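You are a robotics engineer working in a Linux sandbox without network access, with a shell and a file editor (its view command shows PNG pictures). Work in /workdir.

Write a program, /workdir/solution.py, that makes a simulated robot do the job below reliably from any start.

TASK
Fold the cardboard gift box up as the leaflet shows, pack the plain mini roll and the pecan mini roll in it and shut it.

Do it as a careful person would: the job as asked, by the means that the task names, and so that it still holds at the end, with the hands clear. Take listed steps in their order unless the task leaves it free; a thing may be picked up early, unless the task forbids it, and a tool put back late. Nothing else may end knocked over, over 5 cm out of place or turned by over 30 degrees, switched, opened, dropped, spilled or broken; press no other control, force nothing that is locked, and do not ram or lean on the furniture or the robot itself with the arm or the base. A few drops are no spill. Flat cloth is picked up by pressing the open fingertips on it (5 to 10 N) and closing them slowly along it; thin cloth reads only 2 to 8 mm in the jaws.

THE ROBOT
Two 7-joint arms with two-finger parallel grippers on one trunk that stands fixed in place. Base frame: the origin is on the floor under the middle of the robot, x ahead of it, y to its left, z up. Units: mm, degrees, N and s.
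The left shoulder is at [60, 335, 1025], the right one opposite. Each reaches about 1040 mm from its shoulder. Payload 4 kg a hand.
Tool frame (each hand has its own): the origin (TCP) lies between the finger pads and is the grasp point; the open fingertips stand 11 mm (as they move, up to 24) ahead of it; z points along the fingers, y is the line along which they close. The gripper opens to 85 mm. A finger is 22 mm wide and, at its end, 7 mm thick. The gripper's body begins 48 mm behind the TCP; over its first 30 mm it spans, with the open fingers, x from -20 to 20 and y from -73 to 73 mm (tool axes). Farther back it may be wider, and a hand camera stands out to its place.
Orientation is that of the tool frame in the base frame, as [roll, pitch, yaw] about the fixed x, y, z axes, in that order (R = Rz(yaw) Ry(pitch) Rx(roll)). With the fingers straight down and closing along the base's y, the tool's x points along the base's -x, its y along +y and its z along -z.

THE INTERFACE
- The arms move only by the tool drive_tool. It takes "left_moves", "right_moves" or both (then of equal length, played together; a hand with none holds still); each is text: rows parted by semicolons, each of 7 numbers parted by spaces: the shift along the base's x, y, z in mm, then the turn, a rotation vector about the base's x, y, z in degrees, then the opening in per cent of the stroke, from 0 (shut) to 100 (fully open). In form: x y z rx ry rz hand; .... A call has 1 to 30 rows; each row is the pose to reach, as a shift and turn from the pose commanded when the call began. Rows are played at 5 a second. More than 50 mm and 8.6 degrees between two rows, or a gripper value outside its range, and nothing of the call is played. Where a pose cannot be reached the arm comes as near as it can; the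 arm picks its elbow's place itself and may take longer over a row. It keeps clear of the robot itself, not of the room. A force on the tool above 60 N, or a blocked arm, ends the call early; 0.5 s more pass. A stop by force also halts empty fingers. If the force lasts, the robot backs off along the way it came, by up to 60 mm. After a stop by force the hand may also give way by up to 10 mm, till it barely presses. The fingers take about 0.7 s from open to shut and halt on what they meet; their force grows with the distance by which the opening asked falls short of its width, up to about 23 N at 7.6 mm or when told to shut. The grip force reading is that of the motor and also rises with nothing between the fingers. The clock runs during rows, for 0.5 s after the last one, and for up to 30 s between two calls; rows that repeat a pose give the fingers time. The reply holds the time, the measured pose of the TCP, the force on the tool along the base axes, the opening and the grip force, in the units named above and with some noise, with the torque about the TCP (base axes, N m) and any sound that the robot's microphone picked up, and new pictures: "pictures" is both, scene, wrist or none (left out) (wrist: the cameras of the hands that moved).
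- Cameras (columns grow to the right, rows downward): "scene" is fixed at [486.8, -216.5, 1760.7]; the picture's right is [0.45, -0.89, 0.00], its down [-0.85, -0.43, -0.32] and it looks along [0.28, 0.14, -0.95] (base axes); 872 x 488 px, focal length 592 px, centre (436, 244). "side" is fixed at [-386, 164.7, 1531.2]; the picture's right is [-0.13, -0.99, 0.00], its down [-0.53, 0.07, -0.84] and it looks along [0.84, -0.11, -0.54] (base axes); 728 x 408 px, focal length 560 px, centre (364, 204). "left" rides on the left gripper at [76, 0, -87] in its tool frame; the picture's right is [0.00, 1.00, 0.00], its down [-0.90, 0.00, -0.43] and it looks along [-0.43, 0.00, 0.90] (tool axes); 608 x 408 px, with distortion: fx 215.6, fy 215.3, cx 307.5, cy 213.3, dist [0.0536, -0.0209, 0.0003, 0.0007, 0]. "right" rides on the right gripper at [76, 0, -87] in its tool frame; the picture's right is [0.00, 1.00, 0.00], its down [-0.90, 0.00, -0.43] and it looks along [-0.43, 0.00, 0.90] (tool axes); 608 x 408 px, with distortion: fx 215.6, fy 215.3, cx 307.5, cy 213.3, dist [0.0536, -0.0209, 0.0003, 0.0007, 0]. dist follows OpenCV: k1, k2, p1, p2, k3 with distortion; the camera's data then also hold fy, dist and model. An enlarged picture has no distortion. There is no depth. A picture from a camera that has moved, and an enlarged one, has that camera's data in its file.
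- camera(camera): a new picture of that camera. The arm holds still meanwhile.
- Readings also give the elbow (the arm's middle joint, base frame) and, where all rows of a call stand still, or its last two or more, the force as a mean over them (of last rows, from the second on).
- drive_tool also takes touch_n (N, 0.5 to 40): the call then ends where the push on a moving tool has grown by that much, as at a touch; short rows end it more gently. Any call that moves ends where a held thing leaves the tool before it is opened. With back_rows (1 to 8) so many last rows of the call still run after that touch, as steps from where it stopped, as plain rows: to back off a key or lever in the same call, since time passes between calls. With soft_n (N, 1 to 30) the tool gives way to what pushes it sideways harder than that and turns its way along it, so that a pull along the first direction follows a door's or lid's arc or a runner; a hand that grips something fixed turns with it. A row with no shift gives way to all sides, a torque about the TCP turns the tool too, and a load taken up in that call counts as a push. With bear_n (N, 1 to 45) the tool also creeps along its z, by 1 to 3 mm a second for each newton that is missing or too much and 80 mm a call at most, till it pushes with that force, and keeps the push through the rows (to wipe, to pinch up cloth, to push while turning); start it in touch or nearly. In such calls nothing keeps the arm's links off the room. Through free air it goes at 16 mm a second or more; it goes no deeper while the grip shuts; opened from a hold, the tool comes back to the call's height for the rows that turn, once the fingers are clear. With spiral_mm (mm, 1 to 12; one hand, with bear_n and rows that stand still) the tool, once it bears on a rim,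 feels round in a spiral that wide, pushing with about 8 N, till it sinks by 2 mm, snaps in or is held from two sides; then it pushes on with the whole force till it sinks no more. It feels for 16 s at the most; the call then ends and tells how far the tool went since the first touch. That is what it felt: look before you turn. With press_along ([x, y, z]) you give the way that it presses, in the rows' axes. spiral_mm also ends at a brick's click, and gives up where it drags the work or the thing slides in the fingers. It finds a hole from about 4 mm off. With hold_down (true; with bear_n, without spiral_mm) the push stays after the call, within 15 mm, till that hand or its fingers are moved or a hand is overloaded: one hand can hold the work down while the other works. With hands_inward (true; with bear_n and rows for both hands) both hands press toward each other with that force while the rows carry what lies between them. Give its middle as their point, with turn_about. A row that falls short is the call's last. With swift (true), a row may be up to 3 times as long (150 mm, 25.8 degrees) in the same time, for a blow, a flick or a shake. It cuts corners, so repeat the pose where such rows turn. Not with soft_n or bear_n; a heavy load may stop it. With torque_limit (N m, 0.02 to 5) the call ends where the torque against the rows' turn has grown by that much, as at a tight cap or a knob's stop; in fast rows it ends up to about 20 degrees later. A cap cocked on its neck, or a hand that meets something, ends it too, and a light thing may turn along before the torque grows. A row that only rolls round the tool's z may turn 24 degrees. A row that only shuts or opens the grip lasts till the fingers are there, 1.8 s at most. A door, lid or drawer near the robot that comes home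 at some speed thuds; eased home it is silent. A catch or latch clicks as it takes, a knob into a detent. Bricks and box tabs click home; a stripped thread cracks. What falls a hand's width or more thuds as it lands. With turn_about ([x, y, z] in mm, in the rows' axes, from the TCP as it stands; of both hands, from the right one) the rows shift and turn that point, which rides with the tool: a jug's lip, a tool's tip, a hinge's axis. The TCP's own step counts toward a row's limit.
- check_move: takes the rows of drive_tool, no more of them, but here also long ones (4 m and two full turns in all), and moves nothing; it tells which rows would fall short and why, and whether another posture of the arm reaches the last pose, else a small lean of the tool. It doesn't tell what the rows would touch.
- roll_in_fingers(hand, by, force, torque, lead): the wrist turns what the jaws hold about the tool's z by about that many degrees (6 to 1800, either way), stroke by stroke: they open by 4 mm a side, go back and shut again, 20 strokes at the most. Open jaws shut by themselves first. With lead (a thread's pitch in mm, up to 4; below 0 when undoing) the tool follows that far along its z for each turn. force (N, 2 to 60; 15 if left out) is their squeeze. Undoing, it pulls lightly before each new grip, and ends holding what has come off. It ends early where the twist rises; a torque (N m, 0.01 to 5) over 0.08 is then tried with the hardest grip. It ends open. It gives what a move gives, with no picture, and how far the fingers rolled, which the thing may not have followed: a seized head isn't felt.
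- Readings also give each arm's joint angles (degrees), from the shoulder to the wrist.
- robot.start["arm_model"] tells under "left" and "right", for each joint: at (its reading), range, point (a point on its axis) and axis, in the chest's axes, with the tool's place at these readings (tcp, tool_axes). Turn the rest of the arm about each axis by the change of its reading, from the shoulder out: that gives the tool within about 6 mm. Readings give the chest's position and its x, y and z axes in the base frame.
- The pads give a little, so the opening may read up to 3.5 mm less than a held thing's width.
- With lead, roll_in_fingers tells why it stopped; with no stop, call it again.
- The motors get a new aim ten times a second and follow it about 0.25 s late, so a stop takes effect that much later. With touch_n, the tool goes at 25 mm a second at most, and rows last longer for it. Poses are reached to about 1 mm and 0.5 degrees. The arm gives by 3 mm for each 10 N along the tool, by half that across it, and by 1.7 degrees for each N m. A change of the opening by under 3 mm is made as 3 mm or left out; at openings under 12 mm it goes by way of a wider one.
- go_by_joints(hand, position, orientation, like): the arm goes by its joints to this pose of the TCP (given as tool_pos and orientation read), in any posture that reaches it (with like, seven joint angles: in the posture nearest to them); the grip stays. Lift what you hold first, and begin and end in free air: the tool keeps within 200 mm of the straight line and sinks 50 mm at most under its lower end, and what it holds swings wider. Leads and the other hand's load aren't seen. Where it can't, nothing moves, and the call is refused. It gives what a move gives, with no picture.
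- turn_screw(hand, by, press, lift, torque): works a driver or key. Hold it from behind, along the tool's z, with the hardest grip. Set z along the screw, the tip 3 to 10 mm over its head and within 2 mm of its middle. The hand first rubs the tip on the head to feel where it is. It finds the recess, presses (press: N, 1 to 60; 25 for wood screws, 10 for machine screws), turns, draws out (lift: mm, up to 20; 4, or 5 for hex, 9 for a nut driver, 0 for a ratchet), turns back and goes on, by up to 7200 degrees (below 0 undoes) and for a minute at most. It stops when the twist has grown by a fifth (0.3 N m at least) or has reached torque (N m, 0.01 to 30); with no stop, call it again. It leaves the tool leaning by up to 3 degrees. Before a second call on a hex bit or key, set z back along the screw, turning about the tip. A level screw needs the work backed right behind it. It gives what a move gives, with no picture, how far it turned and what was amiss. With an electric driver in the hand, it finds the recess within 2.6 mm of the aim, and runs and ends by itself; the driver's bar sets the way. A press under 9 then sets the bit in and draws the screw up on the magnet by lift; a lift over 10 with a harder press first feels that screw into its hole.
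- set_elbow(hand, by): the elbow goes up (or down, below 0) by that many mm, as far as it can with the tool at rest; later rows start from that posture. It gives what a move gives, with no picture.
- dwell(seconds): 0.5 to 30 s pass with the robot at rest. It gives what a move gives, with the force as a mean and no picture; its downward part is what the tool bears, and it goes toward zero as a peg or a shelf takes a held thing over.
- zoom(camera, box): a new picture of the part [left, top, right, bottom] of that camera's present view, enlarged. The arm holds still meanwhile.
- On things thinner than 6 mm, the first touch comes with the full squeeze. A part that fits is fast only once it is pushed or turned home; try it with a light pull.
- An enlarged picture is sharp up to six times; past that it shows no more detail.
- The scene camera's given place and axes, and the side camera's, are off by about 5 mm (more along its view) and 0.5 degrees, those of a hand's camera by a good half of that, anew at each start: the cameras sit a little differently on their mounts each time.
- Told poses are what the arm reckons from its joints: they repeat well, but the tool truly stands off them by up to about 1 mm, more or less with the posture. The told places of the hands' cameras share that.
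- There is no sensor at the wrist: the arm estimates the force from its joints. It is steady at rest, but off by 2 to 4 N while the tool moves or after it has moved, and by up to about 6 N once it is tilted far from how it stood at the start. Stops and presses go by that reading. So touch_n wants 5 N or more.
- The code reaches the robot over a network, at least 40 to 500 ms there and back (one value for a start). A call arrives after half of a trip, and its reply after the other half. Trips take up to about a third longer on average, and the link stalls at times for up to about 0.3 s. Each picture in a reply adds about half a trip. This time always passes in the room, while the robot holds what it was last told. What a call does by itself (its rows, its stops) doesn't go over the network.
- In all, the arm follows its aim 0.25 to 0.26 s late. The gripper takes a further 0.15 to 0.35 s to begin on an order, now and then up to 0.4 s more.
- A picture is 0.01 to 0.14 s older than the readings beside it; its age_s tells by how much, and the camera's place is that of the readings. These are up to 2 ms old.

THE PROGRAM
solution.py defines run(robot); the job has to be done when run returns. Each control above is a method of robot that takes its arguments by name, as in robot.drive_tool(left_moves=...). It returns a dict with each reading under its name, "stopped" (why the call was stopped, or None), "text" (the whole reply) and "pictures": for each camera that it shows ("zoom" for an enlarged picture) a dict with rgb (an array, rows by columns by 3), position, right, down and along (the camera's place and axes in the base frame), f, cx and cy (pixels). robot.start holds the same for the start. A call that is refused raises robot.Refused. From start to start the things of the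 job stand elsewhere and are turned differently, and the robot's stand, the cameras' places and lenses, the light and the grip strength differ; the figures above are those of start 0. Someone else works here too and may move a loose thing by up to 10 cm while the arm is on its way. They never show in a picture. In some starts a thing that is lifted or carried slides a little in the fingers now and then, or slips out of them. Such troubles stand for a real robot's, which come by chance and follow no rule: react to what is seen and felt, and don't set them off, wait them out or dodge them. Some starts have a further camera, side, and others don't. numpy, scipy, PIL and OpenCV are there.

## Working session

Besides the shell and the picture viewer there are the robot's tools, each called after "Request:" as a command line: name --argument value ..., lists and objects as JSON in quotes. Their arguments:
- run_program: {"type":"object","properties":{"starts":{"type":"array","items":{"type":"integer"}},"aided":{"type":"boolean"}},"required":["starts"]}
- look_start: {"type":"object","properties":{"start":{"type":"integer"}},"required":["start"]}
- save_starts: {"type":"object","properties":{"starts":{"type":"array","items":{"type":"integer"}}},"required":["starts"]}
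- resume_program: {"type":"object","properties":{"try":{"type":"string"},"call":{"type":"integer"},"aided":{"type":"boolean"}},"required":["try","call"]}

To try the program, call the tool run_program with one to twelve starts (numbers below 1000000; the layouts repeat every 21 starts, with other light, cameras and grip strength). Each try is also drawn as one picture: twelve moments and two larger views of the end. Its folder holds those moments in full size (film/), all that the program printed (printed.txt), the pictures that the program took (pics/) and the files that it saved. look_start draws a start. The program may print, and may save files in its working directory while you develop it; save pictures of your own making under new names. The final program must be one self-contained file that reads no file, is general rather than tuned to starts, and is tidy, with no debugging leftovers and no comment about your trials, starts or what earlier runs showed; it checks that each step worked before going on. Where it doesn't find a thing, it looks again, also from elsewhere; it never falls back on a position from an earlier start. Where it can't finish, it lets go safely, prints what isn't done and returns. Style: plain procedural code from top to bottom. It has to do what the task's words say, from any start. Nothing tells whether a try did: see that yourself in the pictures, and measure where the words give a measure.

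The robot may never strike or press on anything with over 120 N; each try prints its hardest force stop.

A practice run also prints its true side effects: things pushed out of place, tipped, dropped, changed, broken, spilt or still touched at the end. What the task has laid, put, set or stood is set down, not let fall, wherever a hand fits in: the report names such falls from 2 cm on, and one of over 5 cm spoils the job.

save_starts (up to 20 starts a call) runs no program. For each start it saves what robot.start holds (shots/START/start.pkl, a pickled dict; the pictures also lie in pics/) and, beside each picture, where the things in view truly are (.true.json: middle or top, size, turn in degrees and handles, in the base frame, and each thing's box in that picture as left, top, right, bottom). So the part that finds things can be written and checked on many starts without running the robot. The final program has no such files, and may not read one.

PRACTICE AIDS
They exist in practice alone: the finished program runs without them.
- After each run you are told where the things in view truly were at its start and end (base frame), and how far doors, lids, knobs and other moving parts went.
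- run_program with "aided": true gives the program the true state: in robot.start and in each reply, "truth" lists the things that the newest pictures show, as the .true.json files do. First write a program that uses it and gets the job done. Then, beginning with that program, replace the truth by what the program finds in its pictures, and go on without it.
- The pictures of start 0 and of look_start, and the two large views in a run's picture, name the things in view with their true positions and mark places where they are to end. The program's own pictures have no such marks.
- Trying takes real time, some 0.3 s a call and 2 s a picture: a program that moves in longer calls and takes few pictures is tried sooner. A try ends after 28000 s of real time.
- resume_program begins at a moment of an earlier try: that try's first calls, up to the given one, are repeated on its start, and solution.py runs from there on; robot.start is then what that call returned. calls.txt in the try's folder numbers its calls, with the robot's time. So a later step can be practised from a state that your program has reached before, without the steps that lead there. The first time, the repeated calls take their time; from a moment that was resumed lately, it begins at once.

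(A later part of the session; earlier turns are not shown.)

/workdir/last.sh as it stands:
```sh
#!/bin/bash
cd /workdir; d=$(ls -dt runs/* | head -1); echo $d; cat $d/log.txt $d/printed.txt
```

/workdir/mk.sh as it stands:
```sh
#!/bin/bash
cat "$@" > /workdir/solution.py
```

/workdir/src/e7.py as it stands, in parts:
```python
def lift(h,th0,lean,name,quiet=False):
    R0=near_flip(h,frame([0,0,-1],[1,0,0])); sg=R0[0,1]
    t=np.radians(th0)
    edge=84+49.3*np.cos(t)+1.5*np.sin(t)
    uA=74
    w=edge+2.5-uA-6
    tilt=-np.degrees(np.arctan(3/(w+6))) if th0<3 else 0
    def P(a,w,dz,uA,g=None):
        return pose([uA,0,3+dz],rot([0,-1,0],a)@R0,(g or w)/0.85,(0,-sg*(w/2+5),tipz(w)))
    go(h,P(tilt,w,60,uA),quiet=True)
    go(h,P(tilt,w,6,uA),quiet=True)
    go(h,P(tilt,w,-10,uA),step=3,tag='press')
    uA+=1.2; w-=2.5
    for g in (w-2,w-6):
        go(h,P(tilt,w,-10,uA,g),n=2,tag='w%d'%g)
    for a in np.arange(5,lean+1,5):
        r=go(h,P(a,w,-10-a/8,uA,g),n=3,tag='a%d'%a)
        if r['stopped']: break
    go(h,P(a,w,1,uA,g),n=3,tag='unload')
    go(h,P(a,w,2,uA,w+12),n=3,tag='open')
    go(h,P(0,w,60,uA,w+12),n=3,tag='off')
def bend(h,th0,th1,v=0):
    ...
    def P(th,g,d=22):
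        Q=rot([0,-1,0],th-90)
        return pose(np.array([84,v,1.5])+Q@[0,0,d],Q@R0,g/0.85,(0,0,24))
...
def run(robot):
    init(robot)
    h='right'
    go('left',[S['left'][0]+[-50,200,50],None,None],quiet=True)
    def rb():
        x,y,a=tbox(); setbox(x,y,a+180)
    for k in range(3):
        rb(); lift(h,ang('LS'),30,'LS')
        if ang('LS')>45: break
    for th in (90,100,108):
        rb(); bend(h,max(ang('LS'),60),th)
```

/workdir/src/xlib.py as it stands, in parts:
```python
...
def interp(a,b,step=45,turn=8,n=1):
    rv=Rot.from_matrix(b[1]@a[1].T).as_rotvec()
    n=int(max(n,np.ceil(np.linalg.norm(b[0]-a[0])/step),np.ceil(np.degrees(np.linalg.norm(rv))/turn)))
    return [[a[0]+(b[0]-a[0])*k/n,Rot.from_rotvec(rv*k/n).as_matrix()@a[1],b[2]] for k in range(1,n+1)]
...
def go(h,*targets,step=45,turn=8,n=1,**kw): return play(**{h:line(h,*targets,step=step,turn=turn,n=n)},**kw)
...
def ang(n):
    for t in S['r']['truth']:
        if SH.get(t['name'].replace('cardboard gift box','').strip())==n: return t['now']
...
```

```bash
/workdir/last.sh
```

```text
runs/012_start0
press t=7.2 | r tcp[107.1  -0.3  20.4] err[0.6 0.5 9.9] F[ 3.4  2.7 20.4] w58.9 gf4.9   box(561 26 741 y12 t0)
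w51 t=9.2 | r tcp[107.1  -0.5  21.2] err[ 0.6  0.7 10.2] F[ 3.9  2.8 20.8] w55.1 gf8.2   box(560 26 741 y12 t0)
w47 t=11.0 | r tcp[109.   -0.7  22.1] err[-1.3  0.5 11.1] F[ 6.9  2.8 22.6] w50.9 gf8.9   box(560 27 741 y12 t0)
a5 t=12.7 | r tcp[104.8  -1.3  25.1] err[-0.   1.3 10.5] F[ 5.1  3.8 19. ] w50.5 gf10.6   box(561 27 741 y11 t0) LS=7
a10 t=13.8 | r tcp[102.3  -1.5  27.2] err[ 0.4  1.6 10.7] F[ 4.5  2.1 19.7] w50.5 gf10.3   box(562 27 741 y11 t0) LS=12
a15 t=15.0 | r tcp[99.6 -1.5 29. ] err[ 0.8  1.7 10.8] F[ 5.2  2.8 18.1] w50.9 gf11.3   box(562 27 741 y11 t0) LS=18
a20 t=16.3 | r tcp[96.9 -1.3 30.4] err[ 1.1  1.5 10.7] F[ 4.6  1.3 19.1] w51.3 gf12.1   box(562 27 741 y11 t0) LS=23
a25 t=17.5 | r tcp[96.3 -1.5 28.6] err[-1.   1.3  7.6] F[ 4.2  0.6 14.4] w53.2 gf11.8   box(562 27 741 y11 t0) LS=24
a30 t=18.7 | r tcp[93.4 -1.4 30. ] err[-0.8  1.3  8. ] F[ 4.7  0.4 14.5] w52.8 gf10.5   box(563 27 741 y12 t0) LS=29
unload t=19.9 | r tcp[93.   0.2 36.2] err[-0.1 -0.2 -0.5] F[-0.1  0.5  0.4] w45.6 gf0.0 stopped in row 3 (right hand): the held thing left the tool; the commanded   box(563 27 741 y12 t0) LS=9
open t=21.1 | r tcp[92.7  0.2 38.1] err[ 0.2 -0.2  0.4] F[0.2 0.7 0.9] w65.4 gf0.1   box(565 28 741 y12 t0) LS=9
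off t=22.5 | r tcp[107.2  -0.   82.7] err[-0.3 -0.   0.2] F[-1.   0.8  0.6] w65.4 gf0.1   box(565 28 741 y12 t0) LS=9
press t=27.1 | r tcp[103.6   0.3  20.1] err[3.2 0.4 8. ] F[ 1.   2.3 14.9] w58.5 gf5.7   box(565 28 741 y12 t0) LS=8
w50 t=29.0 | r tcp[104.9   0.2  21.8] err[1.8 0.2 9.2] F[ 2.   3.6 16.4] w54.3 gf7.5   box(565 28 741 y12 t0) LS=9
w46 t=30.9 | r tcp[105.5  -0.4  22.8] err[ 1.1  0.6 10.2] F[ 4.3  3.6 18.2] w51.3 gf11.0   box(566 28 741 y12 t0) LS=10
a5 t=32.1 | r tcp[103.7  -0.4  25.2] err[ 1.   0.6 10.6] F[ 4.6  3.8 19.2] w50.9 gf10.2   box(566 28 741 y12 t0) LS=15
a10 t=33.3 | r tcp[101.5  -0.4  27.1] err[ 1.2  0.7 10.6] F[ 4.4  2.6 17.4] w50.5 gf9.5   box(566 28 741 y12 t0) LS=21
a15 t=34.5 | r tcp[98.8 -0.5 29. ] err[ 1.6  0.8 10.8] F[ 3.2  3.7 19.2] w50.5 gf9.5   box(566 28 741 y12 t0) LS=26
a20 t=35.7 | r tcp[96.4 -0.4 31. ] err[ 1.6  0.8 11.3] F[ 3.6  2.9 17.6] w50.9 gf10.0   box(566 28 741 y12 t0) LS=32
a25 t=36.9 | r tcp[95.3 -0.6 30. ] err[0.  0.6 9.1] F[ 4.6  2.7 14.6] w51.7 gf8.5   box(566 28 741 y12 t0) LS=34
a30 t=38.1 | r tcp[92.9 -0.8 29.6] err[-0.4  0.8  7.6] F[ 5.8  1.5 12.9] w52.8 gf10.1   box(566 29 741 y12 t0) LS=37
unload t=39.4 | r tcp[92.6  0.3 36.8] err[ 0.1 -0.2  0.1] F[ 0.2  0.1 -0.3] w46.0 gf0.0 stopped in row 3 (right hand): the held thing left the tool; the commanded   box(567 29 742 y12 t0) LS=14
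open t=41.0 | r tcp[92.5  0.4 38.1] err[ 0.2 -0.3  0.4] F[-0.3  1.  -0.5] w65.4 gf0.1   box(569 29 741 y12 t0) LS=14
off t=42.4 | r tcp[107.1   0.7  82.2] err[-0.3 -0.8 -0.4] F[-0.4  0.3  1.3] w65.4 gf0.1   box(569 29 741 y12 t0) LS=14
press t=47.0 | r tcp[103.5   0.   20.1] err[2.7 0.6 7.8] F[-0.   3.2 16.3] w58.1 gf6.7   box(569 29 741 y12 t0) LS=14
w50 t=48.9 | r tcp[104.8  -0.   21.9] err[1.4 0.3 9.1] F[ 2.   3.  17.1] w53.6 gf7.8   box(569 29 741 y12 t0) LS=15
w46 t=49.9 | r tcp[105.5  -0.1  22.6] err[0.7 0.2 9.8] F[ 3.1  3.5 17.9] w51.3 gf13.6   box(569 29 741 y12 t0) LS=15
a5 t=51.1 | r tcp[103.7  -0.4  25.3] err[ 0.6  0.6 10.5] F[ 5.2  2.3 16.6] w50.2 gf11.6   box(569 29 741 y12 t0) LS=21
a10 t=52.3 | r tcp[101.3  -0.5  27.5] err[ 0.9  0.7 10.9] F[ 5.6  4.  18.7] w49.8 gf10.3   box(569 29 741 y12 t0) LS=27
a15 t=53.5 | r tcp[98.7 -0.6 29.3] err[ 1.3  0.9 11.1] F[ 3.9  2.8 19.2] w49.8 gf10.1   box(569 29 741 y12 t0) LS=33
a20 t=54.7 | r tcp[96.2 -0.8 30.8] err[ 1.3  1.  11.1] F[ 4.1  1.  19.8] w49.8 gf9.9   box(569 29 741 y12 t0) LS=38
a25 t=55.9 | r tcp[93.7 -0.5 31.5] err[ 1.2  0.8 10.6] F[ 4.2  1.6 17.6] w50.9 gf9.7   box(569 29 741 y12 t0) LS=42
a30 t=57.1 | r tcp[92.3 -1.1 29.9] err[-0.3  1.   8. ] F[ 5.8  1.1 15.4] w52.1 gf11.1   box(570 30 741 y12 t0) LS=44
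unload t=58.4 | r tcp[92.3  0.4 36.7] err[-0.  -0.4  0.1] F[ 0.6 -0.6 -0.2] w45.2 gf0.1 stopped in row 3 (right hand): the held thing left the tool; the commanded   box(571 30 741 y12 t0) LS=19
open t=59.6 | r tcp[92.4  0.2 37.2] err[-0.1 -0.2 -0.4] F[ 0.8 -0.6 -0.4] w63.8 gf0.0   box(573 30 741 y12 t0) LS=19
off t=61.0 | r tcp[106.4   0.4  82.6] err[-0.1 -0.5 -0.2] F[0.9 1.  0.7] w63.8 gf0.1   box(573 30 742 y12 t0) LS=19
pinch t=66.3 | r tcp[107.2   0.3  41. ] err[-0.2 -0.3 -0.3] F[-0.  -0.1  1.4] w0.0 gf19.0   box(574 30 741 y12 t0) LS=15
bent90 t=68.8 | r tcp[84.1  0.  47.6] err[-0.1 -0.   0.1] F[0.2 0.1 0.1] w0.0 gf18.6   box(574 30 741 y12 t0) LS=15
back t=70.4 | r tcp[97.2 -0.3 45.2] err[-0.6  0.2 -0.5] F[-1.1 -0.1  0.1] w0.0 gf18.1   box(574 30 741 y12 t0) LS=15
open t=72.2 | r tcp[97.2 -0.3 45.2] err[-0.6  0.2 -0.5] F[-1.2 -0.4  0.1] w24.7 gf0.0   box(574 30 741 y12 t0) LS=15
pinch t=77.7 | r tcp[107.    0.2  41.6] err[ 0.  -0.2  0.3] F[2.  1.  2.2] w0.0 gf18.8   box(574 30 742 y12 t0) LS=15
bent100 t=81.0 | r tcp[76.4 -0.2 46.6] err[-0.4  0.1 -0.2] F[0.1 0.4 1.1] w0.0 gf18.2   box(574 30 742 y12 t0) LS=15
back t=82.7 | r tcp[88.   0.2 47.2] err[ 0.8 -0.  -0. ] F[-1.4 -0.3  0.3] w0.0 gf19.1   box(574 30 742 y12 t0) LS=15
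open t=84.6 | r tcp[88.2  0.  47.3] err[0.6 0.1 0.1] F[-0.9 -0.4  0.8] w24.7 gf0.1   box(574 30 742 y12 t0) LS=15
pinch t=90.5 | r tcp[107.5  -0.1  41.5] err[-0.6  0.   0.2] F[ 0.3 -0.8  1.7] w0.0 gf18.6   box(573 31 742 y12 t0) LS=15
bent108 t=94.2 | r tcp[70.  -0.7 45.4] err[-0.4  0.7  0.2] F[1.3 0.7 1.7] w0.0 gf18.4   box(573 31 742 y12 t0) LS=15
back t=95.8 | r tcp[82.7 -0.1 46.9] err[-0.3 -0.  -0.6] F[-0.1  0.7  1.5] w0.0 gf18.6   box(573 31 742 y12 t0) LS=15
open t=97.8 | r tcp[82.7 -0.2 47. ] err[-0.3  0.1 -0.5] F[-0.3  0.6  1.5] w24.7 gf0.1   box(573 31 742 y12 t0) LS=15
```

```bash
cd /workdir; python3 - <<'E'
s=open('src/e7.py').read()
s=s.replace("r=go(h,P(a,w,-10-a/8,uA,g),n=3,tag='a%d'%a)","dz=np.interp(a,[0,10,25],[-9,-9,-4.5])-a/8\n        r=go(h,P(a,w,dz,uA,g),n=2,tag='a%d'%a)")
s=s.replace("""    go(h,P(a,w,1,uA,g),n=3,tag='unload')
    go(h,P(a,w,2,uA,w+12),n=3,tag='open')
""","""    go(h,P(a/3,w,-3,uA,g),tag='unlean')
    go(h,P(0,w,3,uA+2,w+8),n=3,tag='open')
""")
s=s.replace("lift(h,ang('LS'),30,'LS')","lift(h,ang('LS'),45,'LS')").replace("if ang('LS')>45","if ang('LS')>40").replace("(90,100,108)","(90,110,125)").replace("th1-16","th1-30").replace("max(ang('LS'),60)","max(ang('LS')+10,65)").replace("np.arange(5,lean+1,5)","np.arange(9,lean+1,9)")
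open('src/e7.py','w').write(s)
E
./mk.sh src/xlib.py src/e7.py
```

```text
(no output)
```

Request:
run_program --starts '[0]' --aided true

```text
start 0: the program ran to its end; ended at 91 s after 60 calls; force stops 0; side effects: none; picture: runs/013_start0/film.png
truly, at the start (base frame, mm): cardboard gift box middle [561.0, 26.0, 741.0], turned 12.0 degrees; plain mini roll middle [990.0, -88.0, 767.0], turned -110.0 degrees; cardboard gift box inside top [560.0, 28.0, 743.0], turned 12.0 degrees; pecan mini roll middle [934.0, -237.0, 767.0], turned -110.0 degrees; cardboard gift box lid middle [527.0, 190.0, 741.0], turned to -0.0 degrees (shut 90.0, open 0.0); cardboard gift box back wall middle [543.0, 111.0, 741.0], turned to -0.0 degrees (shut 90.0, open 0.0); cardboard gift box left lid wing middle [431.0, 173.0, 741.0], turned to 0.0 degrees (shut 90.0, open 0.0); cardboard gift box left back ear middle [437.0, 88.0, 741.0], turned to 0.0 degrees (shut 90.0, open 0.0); cardboard gift box lid flap middle [512.0, 265.0, 741.0], turned to 0.0 degrees (shut 90.0, open 0.0); cardboard gift box right lid wing middle [622.0, 213.0, 741.0], turned to 0.0 degrees (shut 90.0, open 0.0); cardboard gift box right back ear middle [650.0, 132.0, 741.0], turned to 0.0 degrees (shut 90.0, open 0.0); cardboard gift box left side middle [454.0, 4.0, 741.0], turned to 0.0 degrees (shut 90.0, open 0.0); cardboard gift box right side middle [667.0, 48.0, 741.0], turned to 0.0 degrees (shut 90.0, open 0.0); cardboard gift box front wall middle [578.0, -58.0, 741.0], turned to -0.0 degrees (shut 90.0, open 0.0); leaflet middle [790.0, 267.0, 873.0], turned -37.0 degrees; cardboard gift box left front ear middle [472.0, -81.0, 741.0], turned to -0.0 degrees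 (shut 90.0, open 0.0)
truly, at the end (base frame, mm): cardboard gift box middle [560.0, 23.0, 741.0], turned 11.0 degrees; plain mini roll middle [990.0, -88.0, 767.0], turned -110.0 degrees; cardboard gift box inside top [560.0, 25.0, 743.0], turned 11.0 degrees; pecan mini roll middle [934.0, -237.0, 767.0], turned -110.0 degrees; cardboard gift box left side middle [455.0, 2.0, 750.0], turned to 19.2 degrees (shut 90.0, open 0.0); cardboard gift box left back ear middle [438.0, 86.0, 750.0], turned to 0.0 degrees (shut 90.0, open 0.0); cardboard gift box left front ear middle [472.0, -84.0, 750.0], turned to -0.0 degrees (shut 90.0, open 0.0); cardboard gift box front wall middle [577.0, -61.0, 742.0], turned to 0.1 degrees (shut 90.0, open 0.0); cardboard gift box back wall middle [543.0, 108.0, 741.0], turned to 0.0 degrees (shut 90.0, open 0.0); cardboard gift box wall top middle [583.0, -89.0, 742.0], turned to -0.0 degrees (shut 90.0, open 0.0); cardboard gift box inner wall middle [588.0, -116.0, 742.0], turned to -0.0 degrees (shut 90.0, open 0.0); cardboard gift box left lid wing middle [431.0, 171.0, 742.0], turned to 0.1 degrees (shut 90.0, open 0.0); cardboard gift box lid middle [527.0, 187.0, 742.0], turned to -0.0 degrees (shut 90.0, open 0.0); cardboard gift box right side middle [667.0, 45.0, 742.0], turned to 0.1 degrees (shut 90.0, open 0.0); cardboard gift box right back ear middle [649.0, 129.0, 742.0], turned to 0.1 degrees (shut 90.0, open 0.0); cardboard gift box right front ear middle [684.0, -41.0, 742.0], turned to 0.1 degrees (shut 90.0, open 0.0)
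truly, parts that move: cardboard gift box lid turns from 90 (shut) to 0 (open) degrees: -0 at the start, -0.1 to -0 on the way, -0 at the end; cardboard gift box back wall turns from 90 (shut) to 0 (open) degrees: -0 at the start, -0 to 0.1 on the way, 0 at the end; cardboard gift box left lid wing turns from 90 (shut) to 0 (open) degrees: 0 at the start, 0 to 0.1 on the way, 0.1 at the end; cardboard gift box left back ear turns from 90 (shut) to 0 (open) degrees: 0 at the start, 0 to 0 on the way, 0 at the end; cardboard gift box lid flap turns from 90 (shut) to 0 (open) degrees: 0 at the start, 0 to 0 on the way, 0 at the end; cardboard gift box right lid wing turns from 90 (shut) to 0 (open) degrees: 0 at the start, 0 to 0 on the way, 0 at the end; cardboard gift box right back ear turns from 90 (shut) to 0 (open) degrees: 0 at the start, 0 to 0.1 on the way, 0.1 at the end; cardboard gift box left side turns from 90 (shut) to 0 (open) degrees: 0 at the start, 0 to 57.4 on the way, 19.2 at the end
```

```bash
/workdir/last.sh
```

```text
runs/013_start0
press t=7.8 | r tcp[107.3  -0.3  20.5] err[ 0.4  0.4 10. ] F[ 2.5  3.  20.3] w58.9 gf4.9   box(561 26 741 y12 t0)
w51 t=9.7 | r tcp[106.5  -0.2  21.4] err[ 1.2  0.5 10.4] F[ 3.1  2.9 20.4] w54.7 gf6.8   box(561 26 741 y12 t0)
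w47 t=11.6 | r tcp[108.5  -0.5  22.1] err[-0.8  0.4 11.1] F[ 5.6  2.9 23. ] w50.5 gf8.8   box(561 27 741 y12 t0)
a9 t=12.6 | r tcp[102.6  -0.8  26.3] err[0.6 1.  9.2] F[ 3.7  3.1 16.4] w51.3 gf10.0   box(562 27 741 y12 t0) LS=11
a18 t=13.7 | r tcp[98.4 -1.2 30.3] err[0.7 1.3 7.8] F[ 1.6  0.4 15.1] w50.2 gf7.5   box(562 27 741 y12 t0) LS=21
a27 t=14.7 | r tcp[91.8 -0.7 31.6] err[2.5 1.2 4.7] F[-2.7  0.5  8.4] w47.9 gf1.2   box(561 27 742 y11 t0) LS=8
a36 t=15.7 | r tcp[93.2 -0.4 30.8] err[-3.9 -0.4  2.4] F[-0.2  0.4  1.8] w47.5 gf0.1 stopped in row 1 (right hand): the held thing left the tool; the commanded   box(557 25 741 y11 t0) LS=8
unlean t=16.7 | r tcp[101.8  -0.8  26.4] err[0.1 0.8 0.7] F[-1.7 -0.9  4.5] w48.3 gf0.6   box(556 25 741 y11 t0) LS=8
open t=17.9 | r tcp[108.3   0.2  24.5] err[ 0.5 -0.1 -1. ] F[-1.1 -0.2  0.9] w61.2 gf0.2   box(558 25 741 y12 t0) LS=8
off t=19.1 | r tcp[106.5  -0.2  82.2] err[ 0.3  0.3 -0.3] F[-0.   0.8  0.5] w65.4 gf0.0   box(558 25 741 y12 t0) LS=8
press t=23.7 | r tcp[103.8  -0.8  20.2] err[2.8 1.4 8.1] F[ 1.3  2.6 15.5] w58.9 gf7.7   box(558 25 741 y12 t0) LS=7
w51 t=25.4 | r tcp[104.8  -0.7  21.4] err[1.7 1.1 8.8] F[ 3.9  3.5 18.5] w54.7 gf8.9   box(558 25 741 y12 t0) LS=8
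w47 t=27.1 | r tcp[105.6  -1.   22.3] err[0.9 1.2 9.7] F[ 5.1  2.2 19.9] w52.4 gf13.6   box(559 25 741 y11 t0) LS=9
a9 t=28.1 | r tcp[102.2  -1.2  26.8] err[0.8 1.4 9.6] F[ 4.   3.3 17.8] w51.3 gf10.7   box(559 25 741 y11 t0) LS=19
a18 t=29.1 | r tcp[97.8 -1.6 30.8] err[1.  1.8 8.3] F[ 2.8  2.3 15.9] w50.2 gf7.9   box(559 25 741 y11 t0) LS=29
a27 t=30.1 | r tcp[92.7 -1.4 33.4] err[1.3 1.7 6.5] F[ 3.2  0.9 12.2] w49.0 gf6.6   box(559 25 741 y11 t0) LS=39
a36 t=31.1 | r tcp[89.  -0.9 32.8] err[0.  0.9 4.4] F[ 4.   1.2 11.1] w50.2 gf4.9   box(561 26 741 y11 t0) LS=42
a45 t=32.5 | r tcp[84.4 -0.5 32.8] err[-0.9  0.3  3.8] F[ 2.4  1.4 10.1] w50.2 gf4.7   box(563 26 741 y12 t0) LS=47
unlean t=34.2 | r tcp[102.6  -0.2  27.1] err[-2.  -0.2  0. ] F[-1.2  0.8  4.3] w48.3 gf1.0   box(561 25 741 y12 t0) LS=17
open t=35.4 | r tcp[110.6   0.6  24.1] err[-1.7 -1.  -1.5] F[-0.2  0.6  1. ] w61.2 gf0.1   box(561 25 741 y12 t0) LS=15
off t=36.6 | r tcp[108.8   0.5  81.8] err[-1.9 -0.9 -0.8] F[-0.4  0.8 -0.4] w65.4 gf0.1   box(561 25 741 y12 t0) LS=15
press t=40.7 | r tcp[107.1  -0.6  21. ] err[-1.   0.4  8.7] F[ 2.   4.1 17.7] w56.2 gf3.1   box(561 25 741 y12 t0) LS=15
w49 t=41.9 | r tcp[107.   -0.4  21.7] err[-0.9  0.2  8.9] F[ 2.6  3.3 18.7] w52.8 gf6.2   box(561 25 741 y12 t0) LS=15
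w45 t=43.3 | r tcp[106.9  -1.   22.2] err[-0.9  0.8  9.4] F[ 3.3  3.  19. ] w49.8 gf11.4   box(560 25 741 y12 t0) LS=15
a9 t=44.3 | r tcp[103.6  -0.9  26.2] err[-1.   0.7  8.9] F[ 2.8  2.  16.2] w48.6 gf8.4   box(560 25 741 y12 t0) LS=24
a18 t=45.3 | r tcp[99.1 -1.1 29.8] err[-0.8  1.   7.3] F[ 2.1 -0.5 13.5] w47.9 gf6.3   box(561 25 741 y11 t0) LS=34
a27 t=46.9 | r tcp[94.1 -0.8 32.7] err[-0.4  0.7  5.9] F[0.8 0.  9.6] w47.9 gf4.0   box(561 25 741 y11 t0) LS=44
a36 t=47.9 | r tcp[90.3 -0.7 32.8] err[-1.8  0.4  4.6] F[ 4.8  0.8 10.7] w49.0 gf4.8   box(561 25 741 y11 t0) LS=52
a45 t=48.9 | r tcp[84.1 -0.7 33.3] err[-1.1  0.5  4.5] F[ 2.5 -0.9  8.5] w48.6 gf3.9   box(564 26 741 y11 t0) LS=57
unlean t=51.0 | r tcp[100.9  -0.3  28.4] err[-1.   0.1  1.3] F[-2.3 -0.1  5.5] w47.1 gf1.7   box(563 26 741 y11 t0) LS=28
open t=52.2 | r tcp[109.9   0.   25.7] err[-1.7 -0.4 -0.1] F[-0.7  0.5 -1. ] w60.4 gf0.1   box(563 26 741 y12 t0) LS=22
off t=53.5 | r tcp[107.8  -0.4  82.8] err[-1.6  0.   0. ] F[-0.7 -0.1 -0.2] w64.2 gf0.2   box(563 26 741 y12 t0) LS=22
pinch t=58.2 | r tcp[105.4  -0.1  42.8] err[-1.9 -0.3 -0.4] F[-0.  -0.1  1.3] w0.0 gf17.8   box(564 26 741 y12 t0) LS=19
bent90 t=60.4 | r tcp[85.7  0.2 47.5] err[-1.6 -0.5  0. ] F[ 1.3 -0.4  0.3] w0.0 gf17.5   box(564 26 741 y12 t0) LS=19
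back t=62.6 | r tcp[108.7  -0.2  40.4] err[-1.7 -0.2 -0.9] F[0.4 0.6 1.4] w0.0 gf17.6   box(564 26 741 y12 t0) LS=19
open t=64.6 | r tcp[108.6   0.1  40.6] err[-1.5 -0.4 -0.7] F[0.6 0.7 2.3] w24.7 gf0.1   box(561 24 742 y11 t0) LS=16
pinch t=70.4 | r tcp[105.8   0.8  42.9] err[-2.2 -1.3 -0.3] F[-0.9 -0.1  2.7] w0.0 gf18.5   box(561 23 742 y12 t0) LS=19
bent110 t=73.6 | r tcp[70.1  1.  43.7] err[-1.6 -1.3 -1. ] F[ 0.  -0.4  0.2] w0.0 gf18.6   box(561 23 742 y12 t0) LS=19
back t=75.4 | r tcp[93.7  0.3 46.7] err[-1.6 -0.6 -0.1] F[-0.9  0.5  0.1] w0.0 gf18.5   box(561 23 742 y12 t0) LS=19
open t=77.4 | r tcp[93.7  0.3 46.6] err[-1.6 -0.6 -0.2] F[-0.2  0.2  0.9] w24.7 gf0.2   box(561 23 742 y12 t0) LS=19
pinch t=82.8 | r tcp[105.5   0.4  43. ] err[-1.9 -0.8 -0.2] F[0.7 0.5 1.9] w0.0 gf18.7   box(560 23 741 y11 t0) LS=19
bent125 t=86.9 | r tcp[59.4  0.  38.7] err[-1.7 -0.4 -0.5] F[ 1.5 -0.   1.9] w0.0 gf19.3   box(560 23 741 y11 t0) LS=19
back t=88.6 | r tcp[81.7  0.2 46.8] err[-1.6 -0.5 -0.5] F[-0.7  0.7  1.1] w0.0 gf19.2   box(560 23 741 y11 t0) LS=19
open t=90.4 | r tcp[81.8  0.1 46.9] err[-1.8 -0.4 -0.4] F[-0.7  0.2  1. ] w24.7 gf0.0   box(560 23 741 y11 t0) LS=19
```

```bash
cd /workdir && ls -la && cat src/xlib.py && cat src/e7.py && cat mk.sh last.sh
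```

```text
total 48
drwxr-xr-x  8 agent agent 4096 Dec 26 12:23 .
drwxr-xr-x 22 root  root  4096 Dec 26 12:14 ..
-rwxr-xr-x  1 agent agent   94 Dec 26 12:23 last.sh
-rwxr-xr-x  1 agent agent   44 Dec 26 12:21 mk.sh
drwxr-xr-x  2 agent agent 4096 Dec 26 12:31 my
drwxr-xr-x  2 agent agent 4096 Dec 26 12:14 pics
drwxr-xr-x 13 agent agent 4096 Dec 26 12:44 runs
drwxr-xr-x 23 agent agent 4096 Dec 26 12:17 shots
-rw-r--r--  1 agent agent 7076 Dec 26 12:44 solution.py
drwxr-xr-x  2 agent agent 4096 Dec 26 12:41 src
drwxr-xr-x  3 agent agent 4096 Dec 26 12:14 start0
import numpy as np, pickle
from scipy.spatial.transform import Rotation as Rot
np.set_printoptions(precision=1,suppress=True,linewidth=200)
import builtins
LOG=open('log.txt','w')
def print(*a): builtins.print(*a,file=LOG,flush=True)
HANDS=('left','right')
S={}
SH={'left side':'LS','right side':'RS','left front ear':'LFE','right front ear':'RFE','left back ear':'LBE','right back ear':'RBE','front wall':'FW','wall top':'WT','inner wall':'IW','back wall':'BW','lid':'LID','lid flap':'FL','left lid wing':'LW','right lid wing':'RW'}
def unit(v):
    v=np.asarray(v,float); return v/np.linalg.norm(v)
def frame(z,y):
    z=unit(z); y=np.asarray(y,float); y=unit(y-z*(y@z)); return np.column_stack([np.cross(y,z),y,z])
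def rot(axis,deg): return Rot.from_rotvec(unit(axis)*np.radians(deg)).as_matrix()
def meas(h):
    r=S['r']; return np.array(r[h+'_tool_pos'],float),Rot.from_euler('xyz',r[h+'_orientation'],degrees=True).as_matrix()
def init(robot):
    S['robot']=robot; S['r']=robot.start; S['T']={}
    for h in HANDS:
        g=robot.start[h+'_grip_width']/0.85
        S[h]=[*meas(h),min(100,g) if g>3 else 0]
    note(robot.start)
def note(r):
    if 'left_tool_pos' in r: S['r']=r
    for t in r.get('truth') or []:
        S['T'][t['name'].replace('cardboard gift box','').strip()]=dict(t,time=r.get('time'))
    return r
def angles(r=None):
    r=r or S['r']
    out=[]
    for t in r.get('truth') or []:
        n=t['name'].replace('cardboard gift box','').strip()
        if 'now' in t and abs(t['now'])>0.6: out.append('%s=%.0f'%(SH[n],t['now']))
        if n=='': out.insert(0,'box(%d %d %d y%d t%d)'%(*t['centre'],t['yaw'],t['tilt']))
    return ' '.join(out)
def look(cam='scene',tag=''):
    r=note(S['robot'].camera(camera=cam)); print('  LOOK',tag,angles(r)); return r
def interp(a,b,step=45,turn=8,n=1):
    rv=Rot.from_matrix(b[1]@a[1].T).as_rotvec()
    n=int(max(n,np.ceil(np.linalg.norm(b[0]-a[0])/step),np.ceil(np.degrees(np.linalg.norm(rv))/turn)))
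    return [[a[0]+(b[0]-a[0])*k/n,Rot.from_rotvec(rv*k/n).as_matrix()@a[1],b[2]] for k in range(1,n+1)]
def rows(h,poses):
    p0,R0,_=S[h]
    return ';'.join(' '.join('%.2f'%x for x in [*(p-p0),*np.degrees(Rot.from_matrix(R@R0.T).as_rotvec()),g]) for p,R,g in poses)
def play(tag='',pictures='none',quiet=False,**kw):
    P={h:list(kw.pop(h)) for h in HANDS if h in kw}
    n=max(len(v) for v in P.values())
    for h in P: P[h]+= [P[h][-1]]*(n-len(P[h]))
    for i in range(0,n,30):
        r=note(S['robot'].drive_tool(**{h+'_moves':rows(h,P[h][i:i+30]) for h in P},pictures=pictures if i+30>=n else 'none',**kw))
        for h in P:
            old=S[h]; S[h]=list(P[h][i:i+30][-1])
            if r['stopped'] and "on the row's line" in r['stopped']:
                k=int(r['stopped'].split('row ')[1].split()[0].strip(':'))
                seq=[old]+P[h][i:i+30]; m=meas(h)[0]; best=None
                for a,b in zip(seq[:k],seq[1:k+1]):
                    d=b[0]-a[0]; t=np.clip((m-a[0])@d/max(d@d,1e-9),0,1); q=a[0]+t*d
                    if best is None or np.linalg.norm(q-m)<best[0]: best=(np.linalg.norm(q-m),[q,meas(h)[1],b[2]])
                S[h]=best[1]
            elif r['stopped'] or 'bear_n' in kw or 'soft_n' in kw: S[h][:2]=meas(h)
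        extra=[l for l in r['text'].split('\n') if not l.startswith(('left_','right_','chest','time','truth','stopped')) and 'joints allow' not in l]
        if not quiet or r['stopped'] or extra:
            print('%s t=%.1f'%(tag,r['time']),*['| %s tcp%s err%s F%s w%.1f gf%.1f'%(h[0],inbox(meas(h)[0]),meas(h)[0]-P[h][i:i+30][-1][0],S['B'][1].T@r[h+'_contact_force'],r[h+'_grip_width'],r[h+'_grip_force']) for h in P],(r['stopped'] or '')[:75],extra or '',angles(r))
        if r['stopped']: break
    return r
def line(h,*targets,step=45,turn=8,n=1):
    a=S[h]; out=[]
    for b in targets:
        b=[a[i] if b[i] is None else b[i] for i in range(3)]
        out+=interp(a,b,step,turn,n); a=b
    return out
def go(h,*targets,step=45,turn=8,n=1,**kw): return play(**{h:line(h,*targets,step=step,turn=turn,n=n)},**kw)
def setbox(x,y,yaw): S['B']=(np.array([x,y,740.]),rot([0,0,1],yaw))
def inbox(p): return S['B'][1].T@(p-S['B'][0])
def W(p): return S['B'][0]+S['B'][1]@np.asarray(p,float)
def pose(p,R,g,off=(0,0,0)):
    Rw=S['B'][1]@R
    return [W(p)-Rw@np.asarray(off,float),Rw,g]
def tipz(g):
    # how far the fingertips stand ahead of the TCP at an opening of g mm
    return float(np.interp(g,[0,20,40,60,70,85],[24.3,23.9,22.0,18.3,15.8,11.0]))
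def sync(h): S[h][:2]=meas(h)
MODEL={'':(0,0),'back wall':(0,61.7),'front wall':(0,-61.6),'left side':(-84,0),'right side':(84,0)}
def tbox():
    T={t['name'].replace('cardboard gift box','').strip():t for t in S['r']['truth']}
    A=[];B=[]
    for n,m in MODEL.items():
        if n in T: A.append(m); B.append(T[n]['pivot' if n else 'centre'][:2])
    A=np.array(A,float);B=np.array(B,float);A0=A-A.mean(0);B0=B-B.mean(0)
    a=np.degrees(np.arctan2((A0[:,0]*B0[:,1]-A0[:,1]*B0[:,0]).sum(),(A0*B0).sum())) if len(A)>2 else T['']['yaw']
    c=B.mean(0)-rot([0,0,1],a)[:2,:2]@A.mean(0)
    return c[0],c[1],a
def ang(n):
    for t in S['r']['truth']:
        if SH.get(t['name'].replace('cardboard gift box','').strip())==n: return t['now']
def near_flip(h,R):
    F=np.diag([-1.,-1,1])
    return R if (S['B'][1]@R)[:,0]@S[h][1][:,0]>0 else R@F
def lift(h,th0,lean,name,quiet=False):
    R0=near_flip(h,frame([0,0,-1],[1,0,0])); sg=R0[0,1]
    t=np.radians(th0)
    edge=84+49.3*np.cos(t)+1.5*np.sin(t)
    uA=74
    w=edge+2.5-uA-6
    tilt=-np.degrees(np.arctan(3/(w+6))) if th0<3 else 0
    def P(a,w,dz,uA,g=None):
        return pose([uA,0,3+dz],rot([0,-1,0],a)@R0,(g or w)/0.85,(0,-sg*(w/2+5),tipz(w)))
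    go(h,P(tilt,w,60,uA),quiet=True)
    go(h,P(tilt,w,6,uA),quiet=True)
    go(h,P(tilt,w,-10,uA),step=3,tag='press')
    uA+=1.2; w-=2.5
    for g in (w-2,w-6):
        go(h,P(tilt,w,-10,uA,g),n=2,tag='w%d'%g)
    for a in np.arange(9,lean+1,9):
        dz=np.interp(a,[0,10,25],[-9,-9,-4.5])-a/8
        r=go(h,P(a,w,dz,uA,g),n=2,tag='a%d'%a)
        if r['stopped']: break
    go(h,P(a/3,w,-3,uA,g),tag='unlean')
    go(h,P(0,w,3,uA+2,w+8),n=3,tag='open')
    go(h,P(0,w,60,uA,w+12),n=3,tag='off')
def bend(h,th0,th1,v=0):
    R0=near_flip(h,frame([0,0,-1],[1,0,0]))
    def P(th,g,d=22):
        Q=rot([0,-1,0],th-90)
        return pose(np.array([84,v,1.5])+Q@[0,0,d],Q@R0,g/0.85,(0,0,24))
    go(h,P(th0,40,70),quiet=True)
    go(h,P(th0,40),quiet=True)
    go(h,P(th0,0),n=5,tag='pinch')
    play(**{h:[P(t,0) for t in np.linspace(th0,th1,int(abs(th1-th0)/4)+2)]},tag='bent%d'%th1)
    play(**{h:[P(t,0) for t in np.linspace(th1,th1-30,5)]},tag='back')
    go(h,P(th1-30,25),n=4,tag='open')
    go(h,P(th1-30,25,70),quiet=True)
def run(robot):
    init(robot)
    h='right'
    go('left',[S['left'][0]+[-50,200,50],None,None],quiet=True)
    def rb():
        x,y,a=tbox(); setbox(x,y,a+180)
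    for k in range(3):
        rb(); lift(h,ang('LS'),45,'LS')
        if ang('LS')>40: break
    for th in (90,110,125):
        rb(); bend(h,max(ang('LS')+10,65),th)
#!/bin/bash
cat "$@" > /workdir/solution.py
#!/bin/bash
cd /workdir; d=$(ls -dt runs/* | head -1); echo $d; cat $d/log.txt $d/printed.txt
```

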